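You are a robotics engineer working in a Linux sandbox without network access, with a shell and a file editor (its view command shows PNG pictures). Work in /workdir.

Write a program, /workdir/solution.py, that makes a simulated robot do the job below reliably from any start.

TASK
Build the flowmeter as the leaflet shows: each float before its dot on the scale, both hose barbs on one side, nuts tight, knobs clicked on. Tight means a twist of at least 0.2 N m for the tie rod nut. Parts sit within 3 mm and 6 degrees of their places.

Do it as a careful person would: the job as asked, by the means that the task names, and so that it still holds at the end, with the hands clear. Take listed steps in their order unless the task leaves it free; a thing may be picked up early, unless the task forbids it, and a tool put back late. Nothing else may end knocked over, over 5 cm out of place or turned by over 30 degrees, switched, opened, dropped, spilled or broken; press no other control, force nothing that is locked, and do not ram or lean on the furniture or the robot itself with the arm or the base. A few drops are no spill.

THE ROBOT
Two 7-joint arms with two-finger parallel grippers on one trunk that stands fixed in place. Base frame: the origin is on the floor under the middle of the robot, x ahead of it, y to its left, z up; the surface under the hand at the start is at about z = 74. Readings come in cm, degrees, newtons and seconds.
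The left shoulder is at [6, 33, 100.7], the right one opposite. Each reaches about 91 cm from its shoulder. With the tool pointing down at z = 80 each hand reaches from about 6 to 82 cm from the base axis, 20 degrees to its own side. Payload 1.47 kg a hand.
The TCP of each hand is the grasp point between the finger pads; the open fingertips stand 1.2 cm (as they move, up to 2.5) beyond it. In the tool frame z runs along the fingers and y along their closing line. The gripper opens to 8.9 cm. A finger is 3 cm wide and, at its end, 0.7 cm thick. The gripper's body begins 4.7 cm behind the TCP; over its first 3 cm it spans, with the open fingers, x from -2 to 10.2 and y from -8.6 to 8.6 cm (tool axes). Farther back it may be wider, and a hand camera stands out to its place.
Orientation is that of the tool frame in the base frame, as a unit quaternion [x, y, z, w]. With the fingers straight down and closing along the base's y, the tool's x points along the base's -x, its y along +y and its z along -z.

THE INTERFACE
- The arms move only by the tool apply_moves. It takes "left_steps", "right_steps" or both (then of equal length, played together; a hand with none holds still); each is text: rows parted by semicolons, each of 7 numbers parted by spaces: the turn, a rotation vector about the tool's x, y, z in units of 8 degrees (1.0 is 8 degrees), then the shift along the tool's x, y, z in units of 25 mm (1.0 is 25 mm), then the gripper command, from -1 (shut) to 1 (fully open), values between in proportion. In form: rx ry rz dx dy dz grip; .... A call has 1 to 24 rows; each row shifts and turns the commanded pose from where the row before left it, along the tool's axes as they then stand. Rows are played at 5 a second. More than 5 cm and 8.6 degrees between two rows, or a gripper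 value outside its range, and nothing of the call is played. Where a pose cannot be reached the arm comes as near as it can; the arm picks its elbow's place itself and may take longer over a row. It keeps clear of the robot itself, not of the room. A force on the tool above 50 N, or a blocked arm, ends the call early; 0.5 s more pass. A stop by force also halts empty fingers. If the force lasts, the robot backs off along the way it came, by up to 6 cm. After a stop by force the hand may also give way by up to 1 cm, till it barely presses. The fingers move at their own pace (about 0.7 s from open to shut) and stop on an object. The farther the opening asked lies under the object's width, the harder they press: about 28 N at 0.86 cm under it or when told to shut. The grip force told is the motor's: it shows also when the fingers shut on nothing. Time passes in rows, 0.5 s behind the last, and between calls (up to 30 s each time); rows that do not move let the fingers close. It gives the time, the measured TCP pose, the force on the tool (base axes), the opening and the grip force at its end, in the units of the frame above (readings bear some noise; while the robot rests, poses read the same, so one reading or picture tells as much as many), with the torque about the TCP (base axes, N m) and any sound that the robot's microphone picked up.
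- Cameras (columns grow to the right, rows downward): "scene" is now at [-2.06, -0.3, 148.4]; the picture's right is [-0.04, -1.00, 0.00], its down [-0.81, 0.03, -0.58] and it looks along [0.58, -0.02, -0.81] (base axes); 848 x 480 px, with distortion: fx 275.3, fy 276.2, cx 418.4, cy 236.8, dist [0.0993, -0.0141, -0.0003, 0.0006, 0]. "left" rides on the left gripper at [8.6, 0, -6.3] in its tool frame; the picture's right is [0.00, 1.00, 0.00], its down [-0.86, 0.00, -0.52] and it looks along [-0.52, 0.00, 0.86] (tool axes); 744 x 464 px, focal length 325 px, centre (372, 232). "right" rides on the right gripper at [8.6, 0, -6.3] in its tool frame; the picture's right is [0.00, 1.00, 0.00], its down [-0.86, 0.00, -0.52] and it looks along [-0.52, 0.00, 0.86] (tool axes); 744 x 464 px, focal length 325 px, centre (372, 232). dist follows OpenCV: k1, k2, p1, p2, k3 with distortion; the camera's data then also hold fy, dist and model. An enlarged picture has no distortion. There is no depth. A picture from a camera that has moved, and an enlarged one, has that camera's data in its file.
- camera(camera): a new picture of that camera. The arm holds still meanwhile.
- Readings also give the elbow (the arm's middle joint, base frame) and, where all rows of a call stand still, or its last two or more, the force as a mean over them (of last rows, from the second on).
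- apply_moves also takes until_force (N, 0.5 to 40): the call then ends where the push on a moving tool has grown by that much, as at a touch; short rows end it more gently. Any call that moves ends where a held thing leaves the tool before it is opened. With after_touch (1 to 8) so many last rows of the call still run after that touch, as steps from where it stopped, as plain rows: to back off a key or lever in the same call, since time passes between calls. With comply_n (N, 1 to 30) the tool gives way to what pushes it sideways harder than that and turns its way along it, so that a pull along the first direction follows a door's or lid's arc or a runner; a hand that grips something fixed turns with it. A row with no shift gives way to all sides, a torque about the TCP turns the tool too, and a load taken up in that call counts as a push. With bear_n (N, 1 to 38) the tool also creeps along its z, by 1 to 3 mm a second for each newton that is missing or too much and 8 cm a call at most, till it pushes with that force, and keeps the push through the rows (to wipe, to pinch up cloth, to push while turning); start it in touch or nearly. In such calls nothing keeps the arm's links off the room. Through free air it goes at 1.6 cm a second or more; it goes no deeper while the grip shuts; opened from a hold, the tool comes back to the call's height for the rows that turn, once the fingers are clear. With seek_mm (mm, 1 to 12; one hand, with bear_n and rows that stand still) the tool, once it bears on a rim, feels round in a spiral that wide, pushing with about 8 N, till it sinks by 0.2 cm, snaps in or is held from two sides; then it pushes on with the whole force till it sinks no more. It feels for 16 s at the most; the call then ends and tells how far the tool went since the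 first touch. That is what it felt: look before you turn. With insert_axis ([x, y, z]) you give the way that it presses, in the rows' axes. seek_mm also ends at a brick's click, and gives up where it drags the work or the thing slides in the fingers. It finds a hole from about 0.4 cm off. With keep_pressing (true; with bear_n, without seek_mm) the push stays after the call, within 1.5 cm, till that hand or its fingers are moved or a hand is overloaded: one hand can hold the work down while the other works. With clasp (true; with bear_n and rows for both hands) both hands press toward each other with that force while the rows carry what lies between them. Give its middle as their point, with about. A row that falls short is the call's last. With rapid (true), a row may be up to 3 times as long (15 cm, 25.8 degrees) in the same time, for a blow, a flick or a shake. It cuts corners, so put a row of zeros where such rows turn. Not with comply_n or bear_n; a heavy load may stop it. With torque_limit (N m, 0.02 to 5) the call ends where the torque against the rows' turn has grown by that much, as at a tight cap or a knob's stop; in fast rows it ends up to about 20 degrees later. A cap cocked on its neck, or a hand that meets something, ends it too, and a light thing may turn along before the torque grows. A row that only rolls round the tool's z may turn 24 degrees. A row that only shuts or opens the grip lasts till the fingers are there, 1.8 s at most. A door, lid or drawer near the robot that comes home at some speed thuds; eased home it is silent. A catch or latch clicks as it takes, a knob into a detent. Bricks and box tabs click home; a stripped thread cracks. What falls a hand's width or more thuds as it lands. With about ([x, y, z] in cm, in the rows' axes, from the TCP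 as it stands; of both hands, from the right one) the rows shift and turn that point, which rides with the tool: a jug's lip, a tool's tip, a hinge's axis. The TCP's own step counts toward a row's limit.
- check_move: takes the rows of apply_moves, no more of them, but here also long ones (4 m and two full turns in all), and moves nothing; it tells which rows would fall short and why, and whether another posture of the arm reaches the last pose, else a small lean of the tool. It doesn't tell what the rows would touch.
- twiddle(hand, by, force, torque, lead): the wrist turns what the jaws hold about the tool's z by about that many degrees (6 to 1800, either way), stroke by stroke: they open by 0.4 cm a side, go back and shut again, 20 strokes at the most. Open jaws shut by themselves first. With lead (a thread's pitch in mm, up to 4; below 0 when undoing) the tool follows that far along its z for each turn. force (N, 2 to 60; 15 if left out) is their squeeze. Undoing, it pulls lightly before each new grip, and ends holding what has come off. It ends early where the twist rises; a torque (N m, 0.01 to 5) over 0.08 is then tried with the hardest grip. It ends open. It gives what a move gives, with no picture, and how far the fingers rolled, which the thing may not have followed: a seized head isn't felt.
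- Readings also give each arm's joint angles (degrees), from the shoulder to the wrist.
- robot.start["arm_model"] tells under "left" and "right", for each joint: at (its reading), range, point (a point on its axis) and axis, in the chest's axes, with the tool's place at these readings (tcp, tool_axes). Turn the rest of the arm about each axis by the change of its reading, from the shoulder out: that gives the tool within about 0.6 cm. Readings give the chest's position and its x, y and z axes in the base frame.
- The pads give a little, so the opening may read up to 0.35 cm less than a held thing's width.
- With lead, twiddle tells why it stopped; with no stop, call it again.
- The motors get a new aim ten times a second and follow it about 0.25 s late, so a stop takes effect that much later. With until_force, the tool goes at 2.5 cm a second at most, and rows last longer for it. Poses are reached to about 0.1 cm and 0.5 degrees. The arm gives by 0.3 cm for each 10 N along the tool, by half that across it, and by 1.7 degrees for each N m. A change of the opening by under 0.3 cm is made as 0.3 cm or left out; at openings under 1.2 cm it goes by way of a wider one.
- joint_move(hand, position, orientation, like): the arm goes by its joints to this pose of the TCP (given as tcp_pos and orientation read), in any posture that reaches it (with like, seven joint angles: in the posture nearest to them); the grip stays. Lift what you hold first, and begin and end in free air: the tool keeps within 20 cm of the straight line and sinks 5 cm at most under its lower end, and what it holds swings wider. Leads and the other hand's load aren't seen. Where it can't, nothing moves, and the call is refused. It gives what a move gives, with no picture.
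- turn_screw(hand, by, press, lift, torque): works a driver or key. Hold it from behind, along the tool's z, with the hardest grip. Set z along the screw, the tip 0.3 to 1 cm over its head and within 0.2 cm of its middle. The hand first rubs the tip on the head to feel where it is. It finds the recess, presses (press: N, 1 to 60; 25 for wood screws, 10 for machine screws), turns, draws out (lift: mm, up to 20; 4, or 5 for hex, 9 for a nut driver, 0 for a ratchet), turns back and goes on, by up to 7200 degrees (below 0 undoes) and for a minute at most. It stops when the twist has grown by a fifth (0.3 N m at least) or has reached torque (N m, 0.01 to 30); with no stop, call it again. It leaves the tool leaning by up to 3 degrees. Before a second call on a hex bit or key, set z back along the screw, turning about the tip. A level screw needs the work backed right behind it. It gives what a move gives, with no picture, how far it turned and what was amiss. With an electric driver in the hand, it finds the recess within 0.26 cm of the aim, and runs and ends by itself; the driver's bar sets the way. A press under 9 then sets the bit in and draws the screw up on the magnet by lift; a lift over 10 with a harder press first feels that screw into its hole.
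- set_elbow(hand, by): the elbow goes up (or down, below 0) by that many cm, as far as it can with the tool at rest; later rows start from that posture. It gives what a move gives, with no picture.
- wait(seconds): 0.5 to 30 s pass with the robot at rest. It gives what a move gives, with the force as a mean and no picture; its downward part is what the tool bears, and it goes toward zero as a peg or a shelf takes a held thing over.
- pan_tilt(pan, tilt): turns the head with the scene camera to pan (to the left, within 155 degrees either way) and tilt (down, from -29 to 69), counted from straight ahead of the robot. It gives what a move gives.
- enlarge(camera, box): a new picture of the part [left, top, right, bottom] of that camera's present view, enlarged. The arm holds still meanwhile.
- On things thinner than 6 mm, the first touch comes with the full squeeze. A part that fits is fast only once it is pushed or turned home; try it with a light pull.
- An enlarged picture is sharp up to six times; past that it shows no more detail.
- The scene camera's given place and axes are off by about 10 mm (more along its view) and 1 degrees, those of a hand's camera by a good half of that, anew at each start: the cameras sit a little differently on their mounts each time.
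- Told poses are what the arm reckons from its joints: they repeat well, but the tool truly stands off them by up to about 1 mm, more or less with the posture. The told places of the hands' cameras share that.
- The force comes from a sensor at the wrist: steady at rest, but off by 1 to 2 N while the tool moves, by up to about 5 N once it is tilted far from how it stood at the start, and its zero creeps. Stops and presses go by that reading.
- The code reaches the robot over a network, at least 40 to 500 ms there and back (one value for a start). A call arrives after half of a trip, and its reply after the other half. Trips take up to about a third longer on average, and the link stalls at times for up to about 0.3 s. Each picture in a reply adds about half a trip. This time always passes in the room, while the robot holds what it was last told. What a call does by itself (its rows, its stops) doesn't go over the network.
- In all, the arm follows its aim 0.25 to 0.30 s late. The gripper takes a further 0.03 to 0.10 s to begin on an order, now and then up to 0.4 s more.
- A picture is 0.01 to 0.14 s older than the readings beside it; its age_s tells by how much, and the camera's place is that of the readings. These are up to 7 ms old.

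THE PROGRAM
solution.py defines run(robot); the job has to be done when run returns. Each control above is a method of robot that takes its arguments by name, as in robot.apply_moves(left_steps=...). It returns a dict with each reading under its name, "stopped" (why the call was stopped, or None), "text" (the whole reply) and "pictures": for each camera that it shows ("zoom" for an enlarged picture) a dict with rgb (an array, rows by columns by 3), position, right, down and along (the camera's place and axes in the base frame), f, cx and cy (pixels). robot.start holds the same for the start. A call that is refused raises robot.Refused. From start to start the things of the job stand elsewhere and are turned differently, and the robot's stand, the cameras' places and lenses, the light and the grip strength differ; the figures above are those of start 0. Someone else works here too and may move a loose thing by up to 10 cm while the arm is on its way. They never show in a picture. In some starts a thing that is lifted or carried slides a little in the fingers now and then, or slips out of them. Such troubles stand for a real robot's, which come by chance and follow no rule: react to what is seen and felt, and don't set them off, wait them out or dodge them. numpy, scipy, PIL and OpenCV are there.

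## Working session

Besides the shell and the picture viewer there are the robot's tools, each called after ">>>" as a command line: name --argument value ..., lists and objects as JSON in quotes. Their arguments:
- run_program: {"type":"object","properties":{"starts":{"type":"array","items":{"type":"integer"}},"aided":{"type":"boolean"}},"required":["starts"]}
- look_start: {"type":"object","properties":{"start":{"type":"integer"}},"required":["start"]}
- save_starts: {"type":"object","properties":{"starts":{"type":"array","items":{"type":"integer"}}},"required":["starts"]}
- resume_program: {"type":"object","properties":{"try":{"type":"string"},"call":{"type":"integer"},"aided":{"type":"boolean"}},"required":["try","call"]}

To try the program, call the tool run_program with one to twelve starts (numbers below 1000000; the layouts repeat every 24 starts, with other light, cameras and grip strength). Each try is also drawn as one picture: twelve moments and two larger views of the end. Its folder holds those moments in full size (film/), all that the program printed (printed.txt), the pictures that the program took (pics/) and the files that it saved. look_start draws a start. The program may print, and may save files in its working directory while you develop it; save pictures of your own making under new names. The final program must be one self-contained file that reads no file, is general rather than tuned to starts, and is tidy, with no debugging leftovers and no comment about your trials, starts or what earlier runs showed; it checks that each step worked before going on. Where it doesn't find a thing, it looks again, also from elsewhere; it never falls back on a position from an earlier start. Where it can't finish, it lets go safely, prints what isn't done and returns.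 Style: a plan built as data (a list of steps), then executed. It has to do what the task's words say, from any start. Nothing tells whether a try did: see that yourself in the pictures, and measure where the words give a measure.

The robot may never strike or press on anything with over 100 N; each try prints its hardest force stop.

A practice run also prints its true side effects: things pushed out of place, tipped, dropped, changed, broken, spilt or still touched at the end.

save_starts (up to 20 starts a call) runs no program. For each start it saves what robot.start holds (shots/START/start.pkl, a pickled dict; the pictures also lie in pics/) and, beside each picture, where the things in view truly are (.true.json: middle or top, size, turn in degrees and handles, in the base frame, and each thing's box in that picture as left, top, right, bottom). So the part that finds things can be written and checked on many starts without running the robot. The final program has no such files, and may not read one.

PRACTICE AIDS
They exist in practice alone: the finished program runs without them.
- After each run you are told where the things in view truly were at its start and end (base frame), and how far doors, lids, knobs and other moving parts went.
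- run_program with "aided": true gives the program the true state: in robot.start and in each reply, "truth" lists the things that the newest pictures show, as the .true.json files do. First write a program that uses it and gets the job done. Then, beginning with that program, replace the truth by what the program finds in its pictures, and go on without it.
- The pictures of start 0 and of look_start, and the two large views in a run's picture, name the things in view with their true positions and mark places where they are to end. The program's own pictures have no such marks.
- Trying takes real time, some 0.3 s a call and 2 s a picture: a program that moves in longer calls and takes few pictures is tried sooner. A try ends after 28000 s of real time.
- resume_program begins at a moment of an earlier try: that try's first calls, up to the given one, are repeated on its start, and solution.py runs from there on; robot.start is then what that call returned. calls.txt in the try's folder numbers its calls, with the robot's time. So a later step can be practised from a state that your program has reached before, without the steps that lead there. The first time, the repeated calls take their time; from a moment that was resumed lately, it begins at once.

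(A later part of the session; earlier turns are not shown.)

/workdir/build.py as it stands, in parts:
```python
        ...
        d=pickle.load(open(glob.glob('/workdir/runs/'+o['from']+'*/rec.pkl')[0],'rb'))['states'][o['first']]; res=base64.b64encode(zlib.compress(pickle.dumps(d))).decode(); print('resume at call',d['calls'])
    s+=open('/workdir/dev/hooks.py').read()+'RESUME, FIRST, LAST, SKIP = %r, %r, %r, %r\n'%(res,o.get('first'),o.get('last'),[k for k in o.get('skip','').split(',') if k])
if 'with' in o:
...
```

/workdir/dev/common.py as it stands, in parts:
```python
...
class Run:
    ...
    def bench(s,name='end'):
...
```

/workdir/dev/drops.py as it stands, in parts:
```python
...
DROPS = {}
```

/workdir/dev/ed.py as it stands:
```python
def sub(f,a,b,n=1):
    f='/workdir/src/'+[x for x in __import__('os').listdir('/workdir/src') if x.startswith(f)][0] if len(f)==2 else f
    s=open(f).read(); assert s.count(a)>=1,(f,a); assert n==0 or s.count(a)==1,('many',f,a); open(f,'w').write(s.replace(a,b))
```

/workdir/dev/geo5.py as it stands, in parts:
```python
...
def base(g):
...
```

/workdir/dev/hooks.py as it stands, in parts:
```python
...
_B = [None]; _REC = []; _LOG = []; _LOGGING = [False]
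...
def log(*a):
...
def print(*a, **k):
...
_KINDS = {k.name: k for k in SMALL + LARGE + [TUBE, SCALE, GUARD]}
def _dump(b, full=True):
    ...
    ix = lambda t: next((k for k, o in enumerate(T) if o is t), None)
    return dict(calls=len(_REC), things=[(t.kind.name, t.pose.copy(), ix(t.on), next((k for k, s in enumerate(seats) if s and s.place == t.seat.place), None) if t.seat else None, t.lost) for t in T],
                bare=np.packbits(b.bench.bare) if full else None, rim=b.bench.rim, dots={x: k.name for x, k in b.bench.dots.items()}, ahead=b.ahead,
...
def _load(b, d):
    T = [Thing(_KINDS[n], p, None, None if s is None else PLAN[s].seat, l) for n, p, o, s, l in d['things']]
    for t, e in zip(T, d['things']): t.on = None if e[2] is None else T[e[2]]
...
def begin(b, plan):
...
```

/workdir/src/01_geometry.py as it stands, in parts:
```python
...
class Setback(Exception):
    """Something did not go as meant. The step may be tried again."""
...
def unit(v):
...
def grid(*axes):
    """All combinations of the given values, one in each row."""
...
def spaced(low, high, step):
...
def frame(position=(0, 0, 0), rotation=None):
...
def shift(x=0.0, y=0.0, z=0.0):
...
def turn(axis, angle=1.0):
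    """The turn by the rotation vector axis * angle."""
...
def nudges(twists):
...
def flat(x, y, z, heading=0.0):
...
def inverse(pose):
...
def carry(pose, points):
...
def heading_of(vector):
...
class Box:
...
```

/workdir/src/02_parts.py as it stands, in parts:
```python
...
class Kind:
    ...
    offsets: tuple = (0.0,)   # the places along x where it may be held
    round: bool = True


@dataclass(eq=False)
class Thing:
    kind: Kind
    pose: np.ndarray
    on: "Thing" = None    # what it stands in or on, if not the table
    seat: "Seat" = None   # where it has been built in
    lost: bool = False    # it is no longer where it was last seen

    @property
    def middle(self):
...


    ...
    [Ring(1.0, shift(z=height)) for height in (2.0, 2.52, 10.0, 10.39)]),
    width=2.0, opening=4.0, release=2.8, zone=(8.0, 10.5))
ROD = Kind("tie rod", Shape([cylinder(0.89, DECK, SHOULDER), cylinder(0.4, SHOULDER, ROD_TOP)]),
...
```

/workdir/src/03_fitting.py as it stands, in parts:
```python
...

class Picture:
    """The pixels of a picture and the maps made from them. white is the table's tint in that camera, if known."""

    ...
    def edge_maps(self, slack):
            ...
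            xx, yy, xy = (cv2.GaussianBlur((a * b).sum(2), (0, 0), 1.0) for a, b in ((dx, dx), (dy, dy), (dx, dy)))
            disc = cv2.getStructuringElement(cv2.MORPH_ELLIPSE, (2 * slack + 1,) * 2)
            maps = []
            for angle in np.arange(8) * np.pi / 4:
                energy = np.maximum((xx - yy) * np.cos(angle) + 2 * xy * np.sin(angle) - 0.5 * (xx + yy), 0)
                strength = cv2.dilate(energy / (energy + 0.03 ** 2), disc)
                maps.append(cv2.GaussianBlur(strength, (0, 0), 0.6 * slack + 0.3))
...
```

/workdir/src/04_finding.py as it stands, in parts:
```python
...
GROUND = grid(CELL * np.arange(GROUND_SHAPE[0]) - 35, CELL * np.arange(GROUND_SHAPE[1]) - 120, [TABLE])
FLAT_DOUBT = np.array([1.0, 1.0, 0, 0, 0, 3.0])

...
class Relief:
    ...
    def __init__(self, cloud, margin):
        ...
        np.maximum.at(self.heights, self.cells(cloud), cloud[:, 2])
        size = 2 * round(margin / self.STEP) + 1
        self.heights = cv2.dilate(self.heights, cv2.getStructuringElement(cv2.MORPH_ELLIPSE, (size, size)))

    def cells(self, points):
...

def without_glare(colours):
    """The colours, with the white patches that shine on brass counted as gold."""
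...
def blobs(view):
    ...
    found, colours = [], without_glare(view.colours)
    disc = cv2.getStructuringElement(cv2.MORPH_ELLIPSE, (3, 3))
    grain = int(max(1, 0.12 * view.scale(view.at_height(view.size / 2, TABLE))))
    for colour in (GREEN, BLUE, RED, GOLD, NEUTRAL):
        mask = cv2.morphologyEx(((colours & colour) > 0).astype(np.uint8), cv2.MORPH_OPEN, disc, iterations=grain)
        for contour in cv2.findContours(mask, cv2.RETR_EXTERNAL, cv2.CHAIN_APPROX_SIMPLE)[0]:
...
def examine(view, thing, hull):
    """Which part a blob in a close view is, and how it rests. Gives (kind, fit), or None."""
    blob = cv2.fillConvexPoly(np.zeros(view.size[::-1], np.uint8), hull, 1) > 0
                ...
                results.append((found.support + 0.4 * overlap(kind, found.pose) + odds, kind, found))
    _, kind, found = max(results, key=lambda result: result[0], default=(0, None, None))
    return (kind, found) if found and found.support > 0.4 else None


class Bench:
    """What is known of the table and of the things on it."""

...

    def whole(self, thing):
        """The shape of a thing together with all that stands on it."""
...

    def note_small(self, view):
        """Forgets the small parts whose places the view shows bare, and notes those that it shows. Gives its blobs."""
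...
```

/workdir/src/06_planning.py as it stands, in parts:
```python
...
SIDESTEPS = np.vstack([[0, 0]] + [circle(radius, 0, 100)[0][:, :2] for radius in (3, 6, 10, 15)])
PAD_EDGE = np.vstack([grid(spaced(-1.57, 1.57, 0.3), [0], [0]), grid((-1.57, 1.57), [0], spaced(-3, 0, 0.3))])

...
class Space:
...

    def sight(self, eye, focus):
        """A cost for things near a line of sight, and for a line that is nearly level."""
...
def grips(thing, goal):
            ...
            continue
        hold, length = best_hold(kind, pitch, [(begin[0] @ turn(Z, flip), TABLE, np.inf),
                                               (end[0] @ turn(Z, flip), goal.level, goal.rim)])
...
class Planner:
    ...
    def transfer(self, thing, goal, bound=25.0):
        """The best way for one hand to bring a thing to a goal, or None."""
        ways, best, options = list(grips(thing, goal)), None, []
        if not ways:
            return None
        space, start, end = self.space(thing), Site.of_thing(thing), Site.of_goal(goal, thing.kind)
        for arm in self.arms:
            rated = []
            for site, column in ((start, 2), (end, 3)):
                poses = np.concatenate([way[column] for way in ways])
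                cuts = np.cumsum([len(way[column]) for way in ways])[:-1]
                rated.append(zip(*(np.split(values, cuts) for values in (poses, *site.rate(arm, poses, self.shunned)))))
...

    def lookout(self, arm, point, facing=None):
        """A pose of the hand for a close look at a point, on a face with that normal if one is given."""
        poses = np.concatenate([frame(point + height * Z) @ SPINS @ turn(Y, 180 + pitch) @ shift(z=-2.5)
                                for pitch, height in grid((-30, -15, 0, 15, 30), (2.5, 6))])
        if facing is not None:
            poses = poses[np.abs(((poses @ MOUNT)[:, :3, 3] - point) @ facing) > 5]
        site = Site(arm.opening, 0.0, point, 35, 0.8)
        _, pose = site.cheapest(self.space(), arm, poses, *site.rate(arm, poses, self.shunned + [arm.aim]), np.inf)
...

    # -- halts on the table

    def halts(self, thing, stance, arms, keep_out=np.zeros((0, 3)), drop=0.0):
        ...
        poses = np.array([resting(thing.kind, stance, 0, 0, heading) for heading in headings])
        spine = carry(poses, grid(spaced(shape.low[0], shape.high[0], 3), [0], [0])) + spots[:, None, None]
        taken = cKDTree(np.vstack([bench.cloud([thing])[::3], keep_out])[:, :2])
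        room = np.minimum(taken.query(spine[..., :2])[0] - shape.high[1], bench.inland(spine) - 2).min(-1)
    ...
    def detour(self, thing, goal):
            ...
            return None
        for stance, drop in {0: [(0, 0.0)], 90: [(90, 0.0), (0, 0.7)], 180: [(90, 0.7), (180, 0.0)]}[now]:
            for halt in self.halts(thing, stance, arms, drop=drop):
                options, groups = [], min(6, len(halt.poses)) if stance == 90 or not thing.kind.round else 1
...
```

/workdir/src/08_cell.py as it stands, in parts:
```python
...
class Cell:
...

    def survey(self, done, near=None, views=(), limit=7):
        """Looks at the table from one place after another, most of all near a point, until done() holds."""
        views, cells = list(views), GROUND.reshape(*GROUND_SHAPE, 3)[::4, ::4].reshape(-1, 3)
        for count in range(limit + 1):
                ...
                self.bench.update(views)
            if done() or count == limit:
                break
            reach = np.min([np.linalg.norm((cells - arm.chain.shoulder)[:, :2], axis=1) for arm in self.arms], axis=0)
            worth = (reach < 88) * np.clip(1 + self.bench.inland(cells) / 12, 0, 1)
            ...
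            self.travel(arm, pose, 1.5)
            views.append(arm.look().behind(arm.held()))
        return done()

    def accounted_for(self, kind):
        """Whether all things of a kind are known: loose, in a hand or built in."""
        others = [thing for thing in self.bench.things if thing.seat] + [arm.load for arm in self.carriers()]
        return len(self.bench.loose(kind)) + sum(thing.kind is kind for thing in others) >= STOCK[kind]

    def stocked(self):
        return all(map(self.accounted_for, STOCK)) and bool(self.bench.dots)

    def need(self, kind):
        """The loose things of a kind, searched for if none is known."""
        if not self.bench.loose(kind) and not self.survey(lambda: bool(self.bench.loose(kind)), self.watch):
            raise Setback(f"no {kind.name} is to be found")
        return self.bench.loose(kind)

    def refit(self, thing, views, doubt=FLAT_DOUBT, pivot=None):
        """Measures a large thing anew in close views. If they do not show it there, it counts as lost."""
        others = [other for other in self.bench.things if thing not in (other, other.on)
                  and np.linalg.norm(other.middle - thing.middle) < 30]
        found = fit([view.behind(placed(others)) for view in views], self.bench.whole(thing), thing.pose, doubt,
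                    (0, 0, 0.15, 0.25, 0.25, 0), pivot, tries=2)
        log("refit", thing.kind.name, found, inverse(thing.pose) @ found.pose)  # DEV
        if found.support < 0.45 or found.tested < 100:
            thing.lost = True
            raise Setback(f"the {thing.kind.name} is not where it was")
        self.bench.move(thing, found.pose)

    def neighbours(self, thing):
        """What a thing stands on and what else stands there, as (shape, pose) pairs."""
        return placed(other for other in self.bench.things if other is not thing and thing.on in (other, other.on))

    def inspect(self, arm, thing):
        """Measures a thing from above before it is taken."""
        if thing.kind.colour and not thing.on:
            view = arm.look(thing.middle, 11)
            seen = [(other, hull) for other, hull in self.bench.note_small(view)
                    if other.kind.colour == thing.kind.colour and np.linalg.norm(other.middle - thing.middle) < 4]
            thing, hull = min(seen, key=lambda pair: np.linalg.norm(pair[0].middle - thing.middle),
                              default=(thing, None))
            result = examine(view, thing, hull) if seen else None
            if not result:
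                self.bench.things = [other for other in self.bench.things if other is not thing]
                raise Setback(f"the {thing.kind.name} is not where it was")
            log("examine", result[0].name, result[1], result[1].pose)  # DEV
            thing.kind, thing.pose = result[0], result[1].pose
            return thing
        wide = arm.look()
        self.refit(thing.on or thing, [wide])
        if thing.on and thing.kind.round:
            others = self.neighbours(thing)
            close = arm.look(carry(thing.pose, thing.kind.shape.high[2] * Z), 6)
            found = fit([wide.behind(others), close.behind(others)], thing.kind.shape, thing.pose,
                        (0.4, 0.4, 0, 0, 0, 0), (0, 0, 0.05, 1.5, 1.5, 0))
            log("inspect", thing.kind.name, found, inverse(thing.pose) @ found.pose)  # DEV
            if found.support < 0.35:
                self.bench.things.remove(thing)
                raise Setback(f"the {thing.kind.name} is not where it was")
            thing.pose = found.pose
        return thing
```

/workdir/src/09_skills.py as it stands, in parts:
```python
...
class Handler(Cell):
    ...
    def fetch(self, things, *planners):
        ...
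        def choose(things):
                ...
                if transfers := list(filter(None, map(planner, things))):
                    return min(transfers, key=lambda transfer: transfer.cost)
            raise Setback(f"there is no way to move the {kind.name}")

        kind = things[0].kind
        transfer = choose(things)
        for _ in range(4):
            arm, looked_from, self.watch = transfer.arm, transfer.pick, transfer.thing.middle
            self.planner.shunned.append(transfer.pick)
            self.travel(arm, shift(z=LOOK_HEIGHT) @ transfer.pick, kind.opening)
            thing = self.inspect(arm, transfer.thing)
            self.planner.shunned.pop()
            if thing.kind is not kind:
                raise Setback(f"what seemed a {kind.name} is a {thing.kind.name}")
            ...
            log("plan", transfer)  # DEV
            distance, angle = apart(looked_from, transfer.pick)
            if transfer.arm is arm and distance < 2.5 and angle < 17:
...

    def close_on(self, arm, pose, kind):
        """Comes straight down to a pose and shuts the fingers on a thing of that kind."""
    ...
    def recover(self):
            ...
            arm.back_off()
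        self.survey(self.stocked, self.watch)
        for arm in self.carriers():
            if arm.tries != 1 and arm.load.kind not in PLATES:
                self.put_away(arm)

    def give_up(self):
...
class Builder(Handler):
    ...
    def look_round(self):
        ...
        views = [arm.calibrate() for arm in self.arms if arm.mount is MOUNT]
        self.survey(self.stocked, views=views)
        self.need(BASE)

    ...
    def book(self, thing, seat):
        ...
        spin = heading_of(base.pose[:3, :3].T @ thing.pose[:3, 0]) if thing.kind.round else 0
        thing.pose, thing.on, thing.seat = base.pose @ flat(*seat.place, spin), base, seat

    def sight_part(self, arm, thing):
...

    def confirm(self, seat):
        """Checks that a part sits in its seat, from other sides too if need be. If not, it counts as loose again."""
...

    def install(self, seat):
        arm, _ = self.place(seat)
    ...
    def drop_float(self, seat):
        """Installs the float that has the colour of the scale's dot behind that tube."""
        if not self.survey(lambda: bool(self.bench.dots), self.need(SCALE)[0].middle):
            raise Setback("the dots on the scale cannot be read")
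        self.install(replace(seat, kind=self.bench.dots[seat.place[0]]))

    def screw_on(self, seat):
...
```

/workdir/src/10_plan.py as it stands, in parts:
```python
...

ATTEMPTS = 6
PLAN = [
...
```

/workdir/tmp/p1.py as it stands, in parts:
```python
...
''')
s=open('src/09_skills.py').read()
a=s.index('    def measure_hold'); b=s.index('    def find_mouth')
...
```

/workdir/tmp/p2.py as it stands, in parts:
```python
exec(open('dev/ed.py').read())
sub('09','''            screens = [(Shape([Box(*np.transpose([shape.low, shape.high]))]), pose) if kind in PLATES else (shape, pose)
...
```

View /workdir/tmp/a.png

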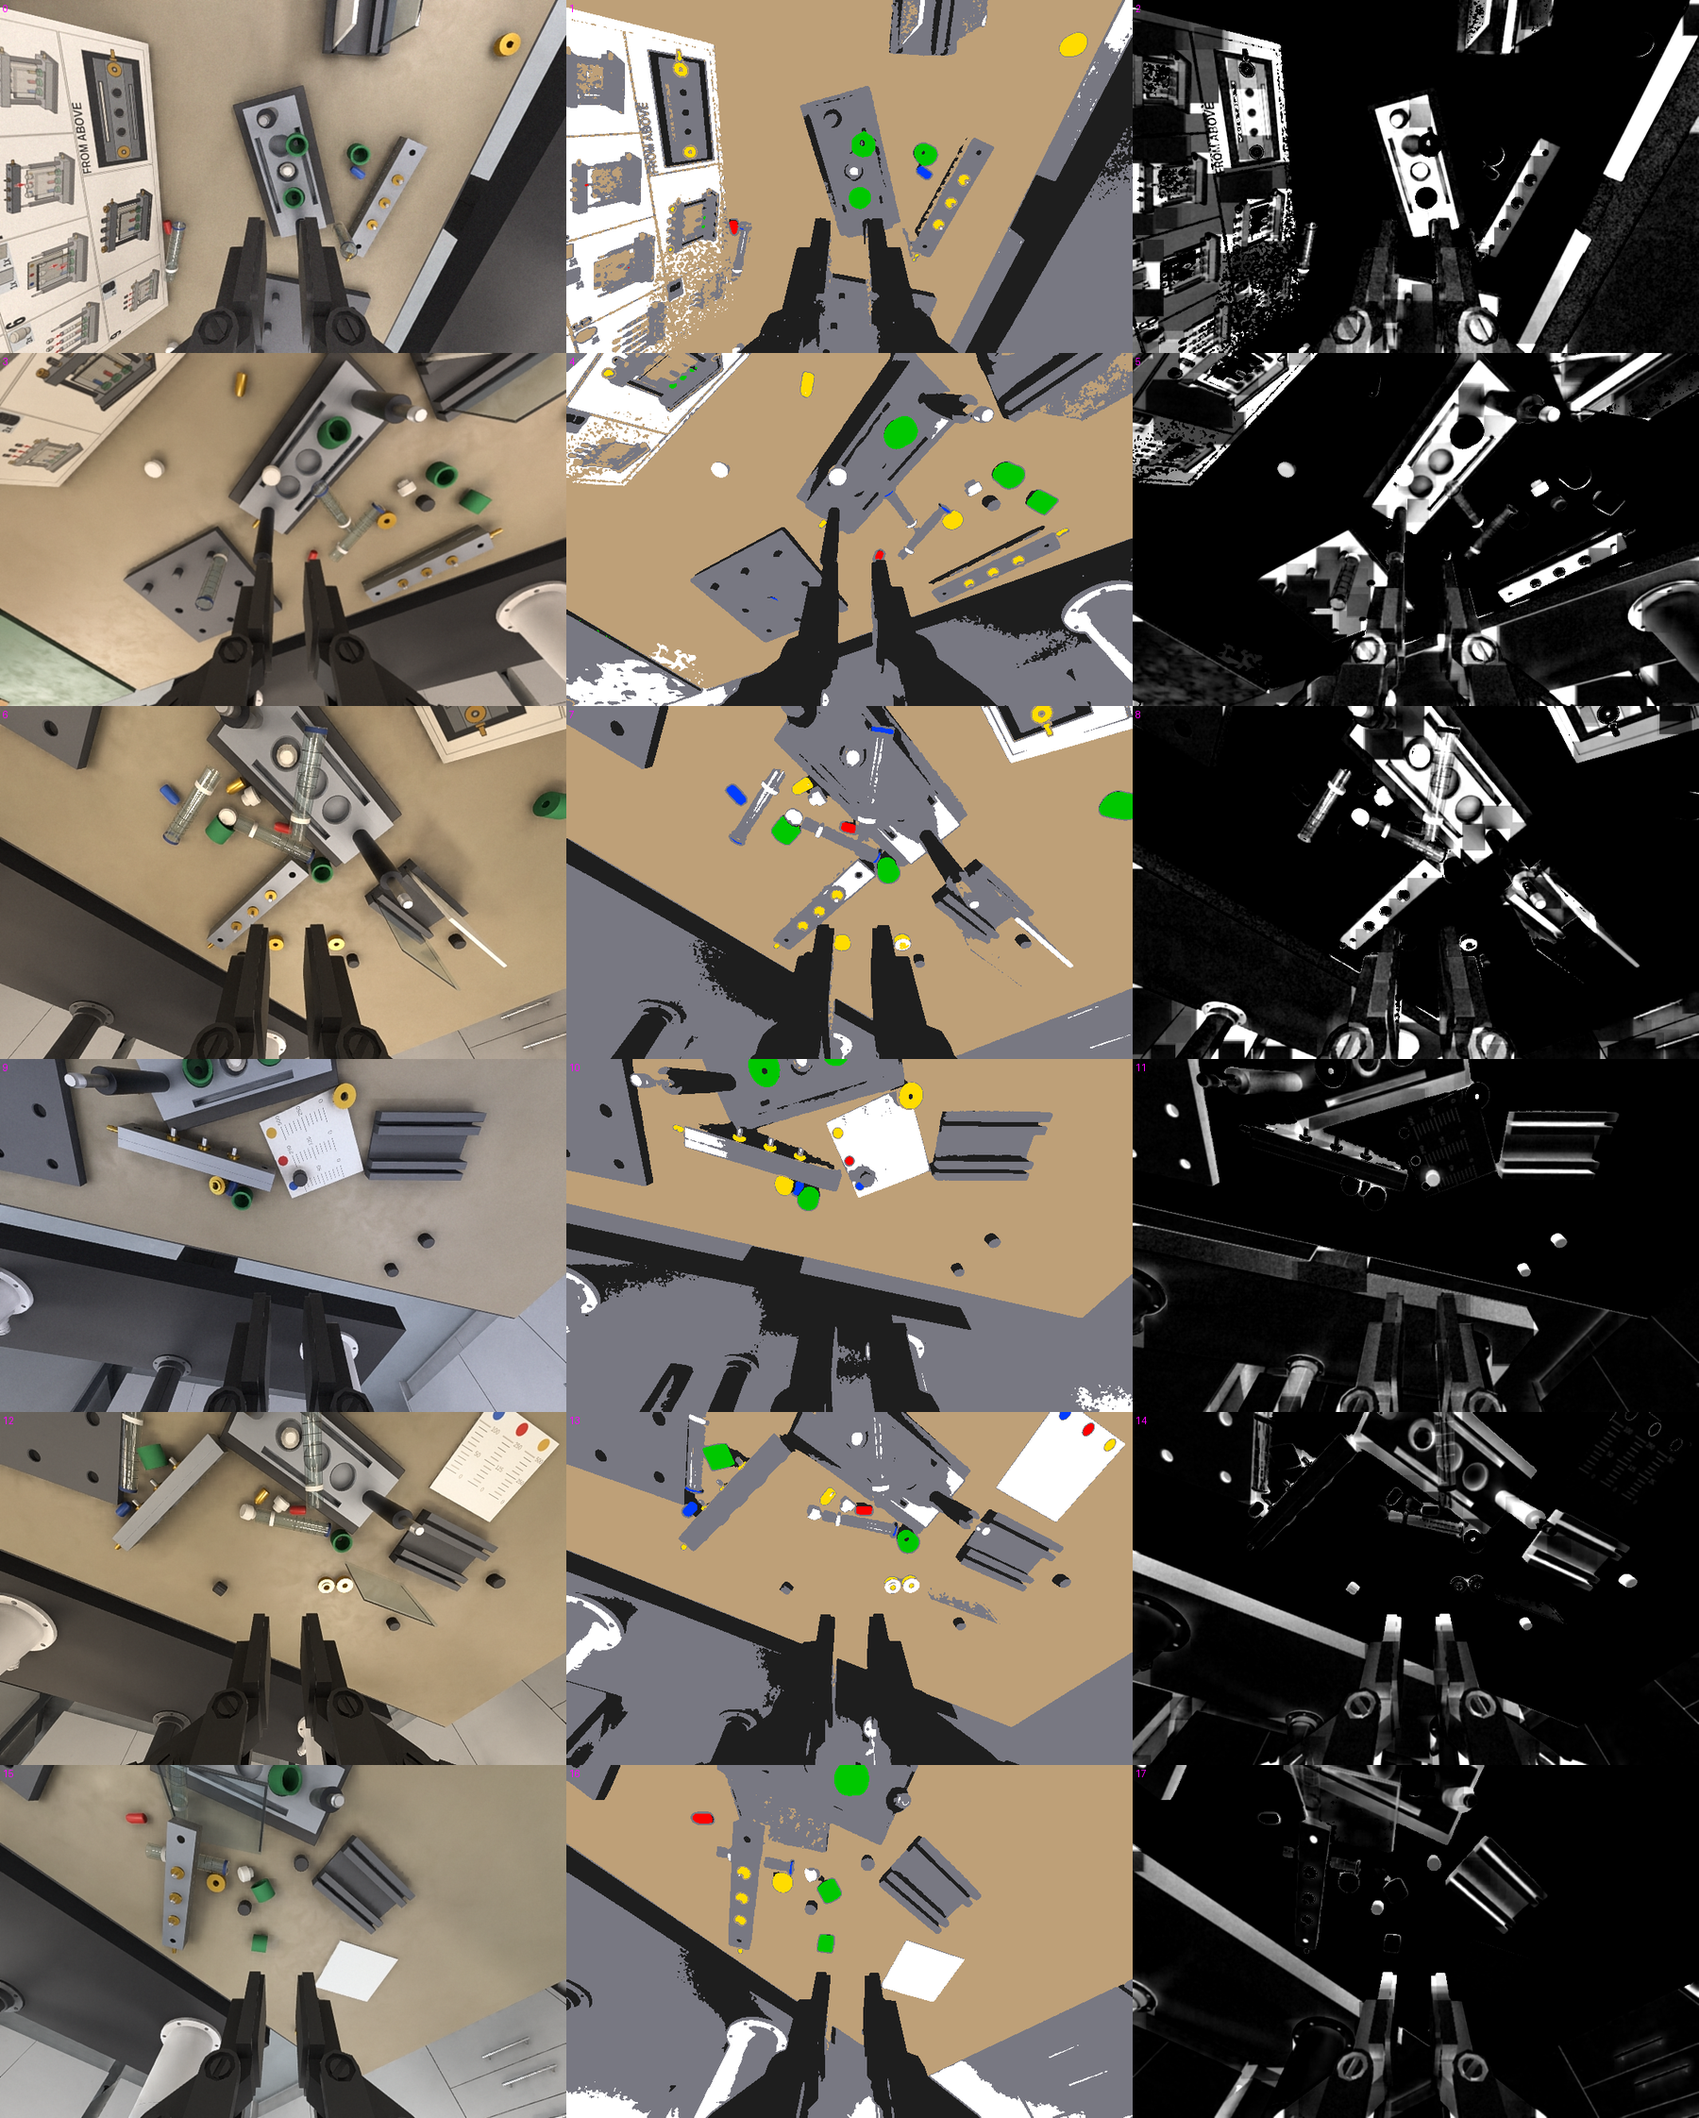

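```bash
cd /workdir && python - <<'E'
exec(open('dev/ed.py').read())
# ---- parts
sub('02','''    round: bool = True

''','''    round: bool = True

    @property
    def beacon(self):
        """The colour by which a fallen round part is searched, and the height on its axis at which that shows."""
        return (self.colour, self.shape.middle[2]) if self.colour else (BLUE, self.shape.high[2] - 0.3)

''')
sub('02','''    lost: bool = False    # it is no longer where it was last seen
''','''    lost: bool = False    # it is no longer where it was last seen
    fallen: bool = False  # it has been measured as it lies, from two sides
''')
sub('02','''    width=2.0, opening=4.0, release=2.8, zone=(8.0, 10.5))''','''    tell=(grid((-0.3, 0.3), (-0.3, 0.3), [2.26]), WHITE), width=2.0, opening=4.0, release=2.8, zone=(8.0, 10.5))''')
# ---- finding
sub('04','''def without_glare(colours):''','''def disc(width):
    return cv2.getStructuringElement(cv2.MORPH_ELLIPSE, (2 * round(width / 2) + 1,) * 2)


def without_glare(colours):''')
sub('04','''        size = 2 * round(margin / self.STEP) + 1
        self.heights = cv2.dilate(self.heights, cv2.getStructuringElement(cv2.MORPH_ELLIPSE, (size, size)))
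''','''        self.heights = cv2.dilate(self.heights, disc(2 * margin / self.STEP))
''')
sub('04','''    disc = cv2.getStructuringElement(cv2.MORPH_ELLIPSE, (3, 3))
''','')
sub('04','cv2.MORPH_OPEN, disc, iterations=grain','cv2.MORPH_OPEN, disc(2), iterations=grain')
s=open('src/04_finding.py').read()
d='''def disc(width):
    return cv2.getStructuringElement(cv2.MORPH_ELLIPSE, (2 * round(width / 2) + 1,) * 2)


'''
open('src/04_finding.py','w').write(s.replace(d,''))
sub('03','class Picture:',d+'class Picture:')
sub('03','''            disc = cv2.getStructuringElement(cv2.MORPH_ELLIPSE, (2 * slack + 1,) * 2)
''','')
sub('03','0.03 ** 2), disc)','0.03 ** 2), disc(2 * slack))')
sub('04','''class Bench:
''','''def tinted(view, colour, scale, decoys):
    """The pixels of that colour that no decoy covers. Dark ones are those that are darker than their surroundings."""
    picture = view.picture
    mask = without_glare(picture.classify(1.4 if colour == BLUE else 1.0)) == colour
    if colour == DARK:
        hollow = cv2.morphologyEx(picture.tint[..., 2].copy(), cv2.MORPH_BLACKHAT, np.ones((int(3.2 * scale),) * 2))
        mask = (picture.colours & NEUTRAL > 0) & (hollow > 0.4)
    mask = (mask & ~view.silhouette(view.screens + decoys, round(0.25 * scale))).astype(np.uint8)
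    return cv2.morphologyEx(mask, cv2.MORPH_OPEN, disc(1.3 * scale)) if colour == DARK else mask


def crossing(views, colour, decoys, points):
    """The one of the points at which all the views show that colour, or None."""
    sure = np.ones(len(points))
    for view in views:
        scale = np.median(view.scale(points))
        sure *= view.lookup(cv2.GaussianBlur(tinted(view, colour, scale, decoys).astype(np.float32), (0, 0),
                                             0.7 * scale), points)
    log("crossing", sure.max() ** (1 / len(views)), points[np.argmax(sure)])  # DEV
    return points[np.argmax(sure)] if sure.max() > 0.04 ** len(views) else None


def tumbles(step):
    """Turns that point the z axis every way, about that many degrees apart."""
    return np.array([turn(Z, heading) @ turn(Y, tilt) for tilt in spaced(0, 180, step)
                     for heading in spaced(0, 360, step / (np.sin(np.radians(tilt)) + 1e-3))[1:]])


def fit_fallen(views, kind, point):
    """The pose of a round part that has its beacon near the point and may lie any way."""
    shape, (colour, height) = kind.shape, kind.beacon
    step = 23 if kind.colour else 5
    poses = frame(point) @ tumbles(step) @ shift(z=-height)
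    if kind.tell:
        poses = poses[carry(poses, shape.middle[None])[:, 0, 2] > TABLE]
        poses = poses[np.argsort([-showing(views, kind, pose) for pose in poses])[:80]]
    motions = nudges(grid(*[spaced(-0.6, 0.6, 0.3)] * 3, [0], [0], [0]))
    scores = np.array([sum(edge_scores(view, shape, pose, motions, round(0.15 * view.scale(point))) for view in views)
                       for pose in poses])
    guesses = [poses[index] @ motions[np.argmax(scores[index])] for index in np.argsort(-scores.max(1))[:7]]

    def refine(guess):
        return fit(views, shape, guess, (0.25, 0.25, 0.25, 0.6 * step, 0.6 * step, 0), tries=1)

    fits = sorted(map(refine, guesses), key=lambda found: -found.support)
    fits += [refine(found.pose @ shift(z=shape.high[2]) @ turn(X, 180)) for found in fits[:2]]
    log("fallen", kind.name, *[(round(f.support, 2), round(angle_between(f.pose[:3, 2], Z))) for f in fits])  # DEV
    return max(fits, key=lambda found: found.support * min(1, found.tested / 100))


class Bench:
''')
sub('04','''    def note_small(self, view):''','''    def decoys(self, kind):
        """What is known and might be taken for a fallen part of that kind, as (shape, pose) pairs."""
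        pairs = []
        for thing in self.things:
            solids = thing.kind.shape.solids
            if thing.kind in (BASE, RACK, STAND, BLOCK):
                solids = [solid for solid in solids if not isinstance(solid, Box)]
            if solids and (thing.kind is kind or thing.seat or not thing.kind.colour):
                pairs.append((Shape(solids), thing.pose))
        return pairs

    def suspects(self, view, kind):
        """The points at which a wide view shows patches that may be fallen parts of that kind."""
        scale = view.scale(view.at_height(view.size / 2, TABLE))
        mask = cv2.morphologyEx(tinted(view, kind.beacon[0], scale, self.decoys(kind)), cv2.MORPH_CLOSE, disc(scale / 2))
        _, _, stats, pixels = cv2.connectedComponentsWithStats(mask)
        relief, found = Relief(self.cloud(), 0.5), []
        for area, pixel in zip(stats[1:, cv2.CC_STAT_AREA], pixels[1:]):
            ray = np.array([view.at_height(pixel, height) for height in spaced(TABLE + 19, TABLE, 0.25)])
            point = ray[np.argmax(ray[:, 2] < relief.at(ray) + 1)]
            area /= view.scale(point) ** 2
            if (0.6 if kind.colour else 0.12) < area < 14 and self.inland(point) > 0:
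                found.append(point)
        return found

    def add_fallen(self, kind, pose):
        """Notes a fallen part in place of whatever it has been taken for."""
        part = Thing(kind, pose, fallen=True)
        self.things = [thing for thing in self.things if thing.seat or not thing.kind.colour
                       or kind.shape.distance(carry(inverse(pose), thing.middle)) > 0.4]
        cloud = carry(pose, kind.shape.cloud)
        part.on = next((thing for thing in self.things if thing.kind in LARGE[1:] and not thing.on
                        and thing.kind.shape.distance(carry(inverse(thing.pose), cloud)).min() < 1), None)
        self.things.append(part)
        return part

    def note_small(self, view):''')
E
grep -n "def grips" -A22 src/06_planning.py | head -5
```

```text
180:def grips(thing, goal):
181-    """The ways to hold a thing for a goal, each as (cost, hold, the hand's poses at the start, those at the goal)."""
182-    kind, starts = thing.kind, spun(thing.kind, thing.pose)
183-    if kind in PLATES:
184-        starts = np.array([thing.pose @ turn(X, roll) for roll in (0, -4.5, 4.5)])
```

```bash
cd /workdir && python - <<'E'
exec(open('dev/ed.py').read())
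sub('04','''    return max(fits, key=lambda found: found.support * min(1, found.tested / 100))
''','''    best = max(fits, key=lambda found: found.support * min(1, found.tested / 100))
    axis, tilt = best.pose[:3, 2], angle_between(best.pose[:3, 2], Z)
    tilt = 180 * round(tilt / 180) if abs(tilt - 90) > 90 - 0.3 * step else tilt
    return replace(best, pose=flat(*carry(best.pose, shape.middle), heading_of(axis)) @ turn(Y, tilt) @ frame(-shape.middle))
''')
sub('06','''def grips(thing, goal):
    """The ways to hold a thing for a goal, each as (cost, hold, the hand's poses at the start, those at the goal)."""''',
'''def grips(thing, goal, floor=TABLE):
    """The ways to hold a thing for a goal, each as (cost, hold, the hand's poses at the start, those at the goal)."""''')
sub('06','[(begin[0] @ turn(Z, flip), TABLE, np.inf),','[(begin[0] @ turn(Z, flip), floor, np.inf),')
sub('06','''        ways, best, options = list(grips(thing, goal)), None, []
        if not ways:
            return None
        space, start, end = self.space(thing), Site.of_thing(thing), Site.of_goal(goal, thing.kind)
''','''        space, start, end = self.space(thing), Site.of_thing(thing), Site.of_goal(goal, thing.kind)
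        floors = space.floors(thing, start.focus) if thing.fallen else [TABLE]
        ways, best, options = [way for floor in floors for way in grips(thing, goal, floor)], None, []
        if not ways:
            return None
''')
sub('06','''    def sight(self, eye, focus):''','''    def floors(self, thing, point):
        """The heights of a thing's own foot, and of the top of what is low beside a point of it."""
        beside = (np.linalg.norm((self.things - point)[:, :2], axis=1) < 3) & (self.things[:, 2] < point[2] + 0.8)
        foot = carry(thing.pose, thing.kind.shape.cloud)[:, 2].min()
        return np.unique(np.round([max(TABLE, foot), self.things[beside, 2].max(initial=TABLE)], 1))

    def sight(self, eye, focus):''')
sub('06','''    def lookout(self, arm, point, facing=None):
        """A pose of the hand for a close look at a point, on a face with that normal if one is given."""''','''    def lookout(self, arm, point, suits=None):
        """A pose of the hand for a close look at a point. suits tells which directions from it to the eye will do."""''')
sub('06','''        if facing is not None:
            poses = poses[np.abs(((poses @ MOUNT)[:, :3, 3] - point) @ facing) > 5]
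''','''        if suits:
            poses = poses[suits(unit((poses @ MOUNT)[:, :3, 3] - point))]
''')
sub('06','''    # -- halts on the table
''','''    def dragging(self, thing):
        """How shut fingertips on a thing may drag it away from what hems it in: the arm, its pose and the way."""
        space, cloud = self.space(thing), carry(thing.pose, thing.kind.shape.cloud)
        beside = cKDTree(space.things[space.things[:, 2] > cloud[:, 2].min() + 0.2])
        way = max(DRAGS, key=lambda way: min(8, self.bench.inland(thing.middle + way)) / 4
                  + sum(np.minimum(beside.query(cloud + share * way)[0], 3).mean() for share in (0.3, 1)))
        amid = np.linalg.norm((cloud - thing.middle)[:, :2], axis=1) < thing.kind.shape.high[0] + 0.1
        top = np.append(thing.middle[:2], cloud[amid, 2].max())
        poses = np.concatenate([frame(top + ahead * unit(way)) @ SPINS @ turn(Y, 180 + pitch) @ shift(z=-fingertip(0))
                                for ahead, pitch in grid((0, 0.4, 0.9), (0, 15, -15, 30, -30))])
        site, options = Site(0.0, LOOK_HEIGHT, top, 15), []
        for arm in self.arms:
            postures, costs = site.rate(arm, poses, self.shunned)
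            costs += site.rate(arm, frame(way) @ poses, ())[1] + 2 * np.abs(poses[:, :3, 1] @ unit(way))
            options.append((*site.cheapest(space, arm, poses, postures, costs, 30.0), arm))
        _, pose, arm = min(options, key=lambda option: option[0])
        if pose is None:
            raise Setback(f"there is no way to get at the {thing.kind.name}")
        return arm, pose, way

    # -- halts on the table
''')
sub('06','''PAD_EDGE =''','''DRAGS = circle(2.8, 0, 100)[0]
PAD_EDGE =''')
sub('06','''        spine = carry(poses, grid(spaced(shape.low[0], shape.high[0], 3), [0], [0])) + spots[:, None, None]
''','''        length = (shape.high - shape.middle) * (Z if thing.kind.round else X)
        spine = carry(poses, shape.middle + np.outer(spaced(-1, 1, 3 / length.sum()), length)) + spots[:, None, None]
''')
sub('06','''        for stance, drop in {0: [(0, 0.0)], 90: [(90, 0.0), (0, 0.7)], 180: [(90, 0.7), (180, 0.0)]}[now]:
''','''        for stance in {0: [0], 90: [90, 0], 180: [90, 180]}[now]:
            drop = 0.7 * (stance != now and thing.kind in SMALL)
''')
# ---- cell
sub('08','''    def survey(self, done, near=None, views=(), limit=7):
        """Looks at the table from one place after another, most of all near a point, until done() holds."""
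''','''    def survey(self, done, near=None, views=(), limit=7):
        """Looks at the table from one place after another, most of all near a point, until done(views) holds."""
''')
sub('08','''            if done() or count == limit:
                break
''','''            if (result := done(views)) or count == limit:
                return result
''')
sub('08','''            views.append(arm.look().behind(arm.held()))
        return done()
''','''            views.append(arm.look().behind(arm.held()))

    def look_at(self, arm, point, suits=None):
        """A wide view from near a point, and from another side than the earlier ones."""
        self.planner.shunned.append(self.planner.lookout(arm, point, suits))
        self.travel(arm, self.planner.shunned[-1], 2.5)
        return arm.look()

    def study(self, kind, point):
        """Measures a fallen round part near a point from two sides. Gives it, or None if it is not there."""
        arm, span = self.planner.nearest_arm(point), 7 if kind.colour else 24
        first = self.look_at(arm, point)
        seen = [other for other in self.bench.suspects(first, kind) if np.linalg.norm(other - point) < 6]
        if not seen:
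            return None
        point = min(seen, key=lambda other: np.linalg.norm(other - point))
        close = arm.look(point, span)
        second = self.look_at(arm, point, lambda ways: angle_between(ways, first.eye - point) > 30)
        point = crossing([first, second], kind.beacon[0], self.bench.decoys(kind), point + CUBE)
        if point is None:
            return None
        others = placed(thing for thing in self.bench.near(point) if thing.on or not thing.kind.colour)
        found = fit_fallen([view.behind(others) for view in (close, arm.look(point, span))], kind, point)
        log("study", kind.name, found, carry(found.pose, kind.shape.middle), round(angle_between(found.pose[:3, 2], Z)), told(self, kind))  # DEV
        return self.bench.add_fallen(kind, found.pose) if found.support > 0.5 else None

    def search(self, kind, limit=7):
        """Looks for one more thing of a kind, first where the latest work was done. Gives it, or None."""
        known, tried, near = self.bench.loose(kind), [], self.watch
        among_things = kind.round and near is not None and not self.carriers()

        def found(views):
            loose = self.bench.loose(kind)
            if len(loose) > len(known):
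                return next(thing for thing in loose if thing not in known)
            points = self.bench.suspects(views[-1], kind) if among_things and views else []
            points = [point for point in points if all(np.linalg.norm(point - other) > 2.5 for other in tried)]
            for point in sorted(points, key=lambda point: np.linalg.norm((point - near)[:2]))[:2]:
                tried.append(point)
                with suppress(Setback):
                    if thing := self.study(kind, point):
                        return thing
            return None

        views = []
        if among_things:
            with suppress(Setback):
                views.append(self.look_at(self.planner.nearest_arm(near), np.append(near[:2], TABLE + 14)))
        return self.survey(found, near, views, limit)
''')
sub('08','''    def stocked(self):
        return all(map(self.accounted_for, STOCK)) and bool(self.bench.dots)

''','')
sub('08','''        if not self.bench.loose(kind) and not self.survey(lambda: bool(self.bench.loose(kind)), self.watch):''','''        if not self.bench.loose(kind) and not self.search(kind):''')
sub('08','''        others = [other for other in self.bench.things if thing not in (other, other.on)
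                  and np.linalg.norm(other.middle - thing.middle) < 30]
''','''        others = [other for other in self.bench.near(thing.middle) if thing not in (other, other.on)]
''')
sub('04','''    def whole(self, thing):''','''    def near(self, point):
        return [thing for thing in self.things if np.linalg.norm(thing.middle - point) < 30]

    def whole(self, thing):''')
sub('04','FLAT_DOUBT =','CUBE = grid(*[spaced(-2.5, 2.5, 0.2)] * 3)\nFLAT_DOUBT =')
s=open('src/08_cell.py').read()
s=s[:s.index('    def inspect(self')]+'''    def inspect(self, arm, thing):
        """Measures a thing from above before it is taken. Gives it as it is now known."""
        kind = thing.kind
        if kind.colour and not thing.on and not thing.fallen:
            return self.identify(arm, thing)
        wide = arm.look()
        if thing.on or not kind.round:
            self.refit(thing.on or thing, [wide])
        if kind.round:
            others, top = self.neighbours(thing), carry(thing.pose, kind.zone[1] * Z)
            found = fit([wide.behind(others), arm.look(top, 6).behind(others)], kind.shape, thing.pose,
                        (0.5, 0.5, 0, 0, 0, 0), (0, 0, 0.05, 1.5, 1.5, 2 * thing.fallen), frame(thing.middle))
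            log("inspect", kind.name, found, inverse(thing.pose) @ found.pose)  # DEV
            if found.support < 0.35:
                self.bench.things.remove(thing)
                raise Setback(f"the {kind.name} is not where it was")
            thing.pose = found.pose
        return thing

    def identify(self, arm, thing):
        """Tells which small part on the bare table is under the hand, and how it rests."""
        view, middle = arm.look(thing.middle, 11), thing.middle
        seen = [(other, hull) for other, hull in self.bench.note_small(view)
                if other.kind.colour == thing.kind.colour and np.linalg.norm(other.middle - middle) < 4]
        if seen:
            other, hull = min(seen, key=lambda pair: np.linalg.norm(pair[0].middle - middle))
            kind, found = examine(view, other, hull)
            log("examine", kind and kind.name, found, found and found.pose, told(self, thing.kind))  # DEV
            if found and found.support > 0.55:
                other.kind, other.pose = kind, found.pose
                return other
        self.bench.things = [other for other in self.bench.things if other.on or not other.kind.colour
                             or np.linalg.norm(other.middle - middle) > 1.6]
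        if fallen := self.study(thing.kind, middle):
            return fallen
        raise Setback(f"the {thing.kind.name} is not where it was")
'''
open('src/08_cell.py','w').write(s)
sub('04','''Gives (kind, fit), or None."""''','''Gives the kind and the fit, or two Nones."""''')
sub('04','''    _, kind, found = max(results, key=lambda result: result[0], default=(0, None, None))
    return (kind, found) if found and found.support > 0.4 else None
''','''    return max(results, key=lambda result: result[0], default=(0, None, None))[1:]
''')
# ---- skills
sub('09','''                    return min(transfers, key=lambda transfer: transfer.cost)
''','''                    return min(transfers, key=lambda transfer: transfer.cost)
            if things[0].kind.round:
                self.drag_out(things[0])
''')
sub('09','''            arm, looked_from, self.watch = transfer.arm, transfer.pick, transfer.thing.middle
''','''            arm, self.watch = transfer.arm, transfer.thing.middle
''')
sub('09','''            thing = self.inspect(arm, transfer.thing)
            self.planner.shunned.pop()
''','''            thing = self.inspect(arm, transfer.thing)
            del self.planner.shunned[shunned:]
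''')
sub('09','''        kind = things[0].kind
        transfer = choose(things)
''','''        kind, shunned = things[0].kind, len(self.planner.shunned)
        transfer = choose(things)
''')
sub('09','apart(looked_from, transfer.pick)','apart(arm.aim, shift(z=LOOK_HEIGHT) @ transfer.pick)')
sub('09','''    def close_on(self, arm, pose, kind):''','''    def drag_out(self, thing):
        """Bears on a part that cannot be taken with the shut fingertips, and drags it toward open ground."""
        arm, pose, way = self.planner.dragging(thing)
        log("drag", thing.kind.name, arm.side, pose, way)  # DEV
        self.planner.shunned.append(pose)
        self.travel(arm, shift(z=2.5) @ pose, 0.0)
        self.bench.things.remove(thing)
        self.watch = thing.middle + way
        if arm.feel(shift(z=-0.8) @ pose, 3, 0.2):
            arm.play(arm.rows_along([frame(way) @ arm.aim], 0.3), bear_n=3)
            arm.aim = arm.pose

    def close_on(self, arm, pose, kind):''')
sub('09','''        self.survey(self.stocked, self.watch)
        for arm in self.carriers():
            if arm.tries != 1 and arm.load.kind not in PLATES:
                self.put_away(arm)
''','''        for kind in STOCK:
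            if not self.accounted_for(kind):
                self.search(kind)
        for arm in self.carriers():
            if arm.tries != 1 and arm.load.kind not in PLATES:
                self.put_away(arm)
''')
sub('09','''        self.survey(self.stocked, views=views)
''','''        self.survey(lambda _: all(map(self.accounted_for, STOCK)) and self.bench.dots, views=views)
''')
sub('09','''        if not self.survey(lambda: bool(self.bench.dots), self.need(SCALE)[0].middle):
            raise Setback("the dots on the scale cannot be read")
        self.install(replace(seat, kind=self.bench.dots[seat.place[0]]))
''','''        if not self.survey(lambda _: self.bench.dots, self.need(SCALE)[0].middle):
            raise Setback("the dots on the scale cannot be read")
        seat = replace(seat, kind=self.bench.dots[seat.place[0]])
        if not self.accounted_for(seat.kind):
            fallen_in = Thing(seat.kind, np.eye(4))
            self.book(fallen_in, seat)
            if self.check_seat(fallen_in)[0]:
                self.bench.things.append(fallen_in)
                return
        self.install(seat)
''')
s=open('src/09_skills.py').read()
a=s.index('    def confirm(self, seat):'); b=s.index('    def install(self, seat):')
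s=s[:a]+'''    def check_seat(self, thing):
        """As sight_part, but from other sides too if need be."""
        (base,), seat, found = self.need(BASE), thing.seat, None
        arm = min(self.arms, key=lambda arm: np.linalg.norm(arm.pose[:3, 3] - thing.middle))
        top = carry(base.pose, (*seat.place[:2], max(seat.mouth, seat.place[2] + thing.kind.shape.high[2])))
        facing = (lambda ways: np.abs(ways @ base.pose[:3, 1]) > 0.33) if thing.kind in PLATES else None
        for look in range(3):
            if look or facing or np.linalg.norm(arm.pose[:3, 3] - top) > 9:
                self.refit(base, [self.look_at(arm, top, facing)])
            sits, pose = self.sight_part(arm, thing)
            if sits:
                return True, pose
            found = found if pose is None else pose
        return False, found

    def confirm(self, seat):
        """Checks that a part sits in its seat. If not, it counts as loose again."""
        thing = self.bench.occupant(seat)
        sits, pose = self.check_seat(thing)
        if sits:
            return
        if pose is not None:
            thing.pose, thing.seat = pose, None
            raise Setback(f"the {thing.kind.name} does not sit right")
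        self.bench.things.remove(thing)
        found = self.search(thing.kind, limit=4)
        if found is None:
            print(f"The {thing.kind.name} was felt to go in, but it does not show clearly.")
            self.bench.things.append(thing)
        elif np.linalg.norm(found.middle - thing.middle) < 0.35 and angle_between(found.pose[:3, 2], Z) < 5:
            self.book(found, seat)
        else:
            raise Setback(f"the {thing.kind.name} has fallen off")

'''+s[b:]
open('src/09_skills.py','w').write(s)
sub('09','''        thing.pose, thing.on, thing.seat = base.pose @ flat(*seat.place, spin), base, seat
''','''        thing.pose, thing.on, thing.seat, thing.fallen = base.pose @ flat(*seat.place, spin), base, seat, False
''')
sub('10','ATTEMPTS = 6','ATTEMPTS = 8')
open('dev/hooks.py','a').write('''def told(b, kind):
    T = [t for t in b.link.readings.get('truth', []) if kind.name in t['name']]
    return 'TRUTH %s' % [(t['centre'], t['tilt']) for t in T] if T else ''
''')
s=open('dev/hooks.py').read()
s=s.replace("if t.seat else None, t.lost) for t in T]","if t.seat else None, t.lost, t.fallen) for t in T]").replace("T = [Thing(_KINDS[n], p, None, None if s is None else PLAN[s].seat, l) for n, p, o, s, l in d['things']]","T = [Thing(_KINDS[n], p, None, None if s is None else PLAN[s].seat, *l) for n, p, o, s, *l in d['things']]")
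open('dev/hooks.py','w').write(s)
E
cat > dev/exp2.py <<'E'

def _run(robot):
    b = Builder(robot); _B[0] = b; rnd = random.Random(int(robot.start['left_tcp_pos'][0] * 1000) + SEED)
    steps = begin(b, PLAN); failed = []
    for step in steps:
        if step.seat and (step.seat.kind is None or step.seat.kind.round) and rnd.random() < CHANCE:
            DROPS[step.name] = rnd.uniform(0.1, 1.0)
        if step.seat and step.seat.into in (CUP, TUBE) and not any(t.kind is step.seat.into and t.seat and t.seat.place[0] == step.seat.place[0] for t in b.bench.things):
            continue
        if not carry_out(b, step):
            print('FAILED', step.name); failed.append(step.name); b.give_up()
            kind = step.seat and (step.seat.kind or b.bench.dots[step.seat.place[0]])
            if kind: STOCK[kind] -= not b.accounted_for(kind)
    print('failed:', failed)
ATTEMPTS = 5; SEED = 0; CHANCE = 0.7
E
python build.py with=drops,exp2 && python dev/lint.py; python dev/t3.py 0 17 | cut -c1-400
```

```text
2606 lines
unused local corners in edges
unused local moved in joined
unused local at in fingers
unused local heights in likely_poses
unused local score in likely_poses
unused local view in likely_poses
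unused local hue in blobs
unused local area in blobs
unused local spot in examine
unused local colour in fit_fallen
unused local seen in read_scale
unused local others in locate
unused local pixel in suspects
unused local column in __init__
unused local rise in climb
unused local column in transfer
unused local x in course
unused local bearing in course
unused local others in study
unused local others in refit
unused local seats in _dump
unused local ix in _dump
unused local o in _load
unused globals ['Ring']
unused members ['data', 'dropped']
unknown attrs ['Random', 'Refused', 'STEP', 'as_matrix', 'as_rotvec', 'col', 'equations', 'query', 'random', 'row', 'sparse_distance_matrix', 'start', 'uniform', 'write']
long 899 125
long 1017 121
0 17s seal cup 1:r 23/23 6.2  | seal cup 3:r 15/15 7.4  | float 1:r 60/30 14.0 
17 14s seal cup 1:l 23/23 6.5  | seal cup 3:r 15/15 7.2  | stop 3:[r 60/30 8.1 1s]l 60/30 10.2 
```

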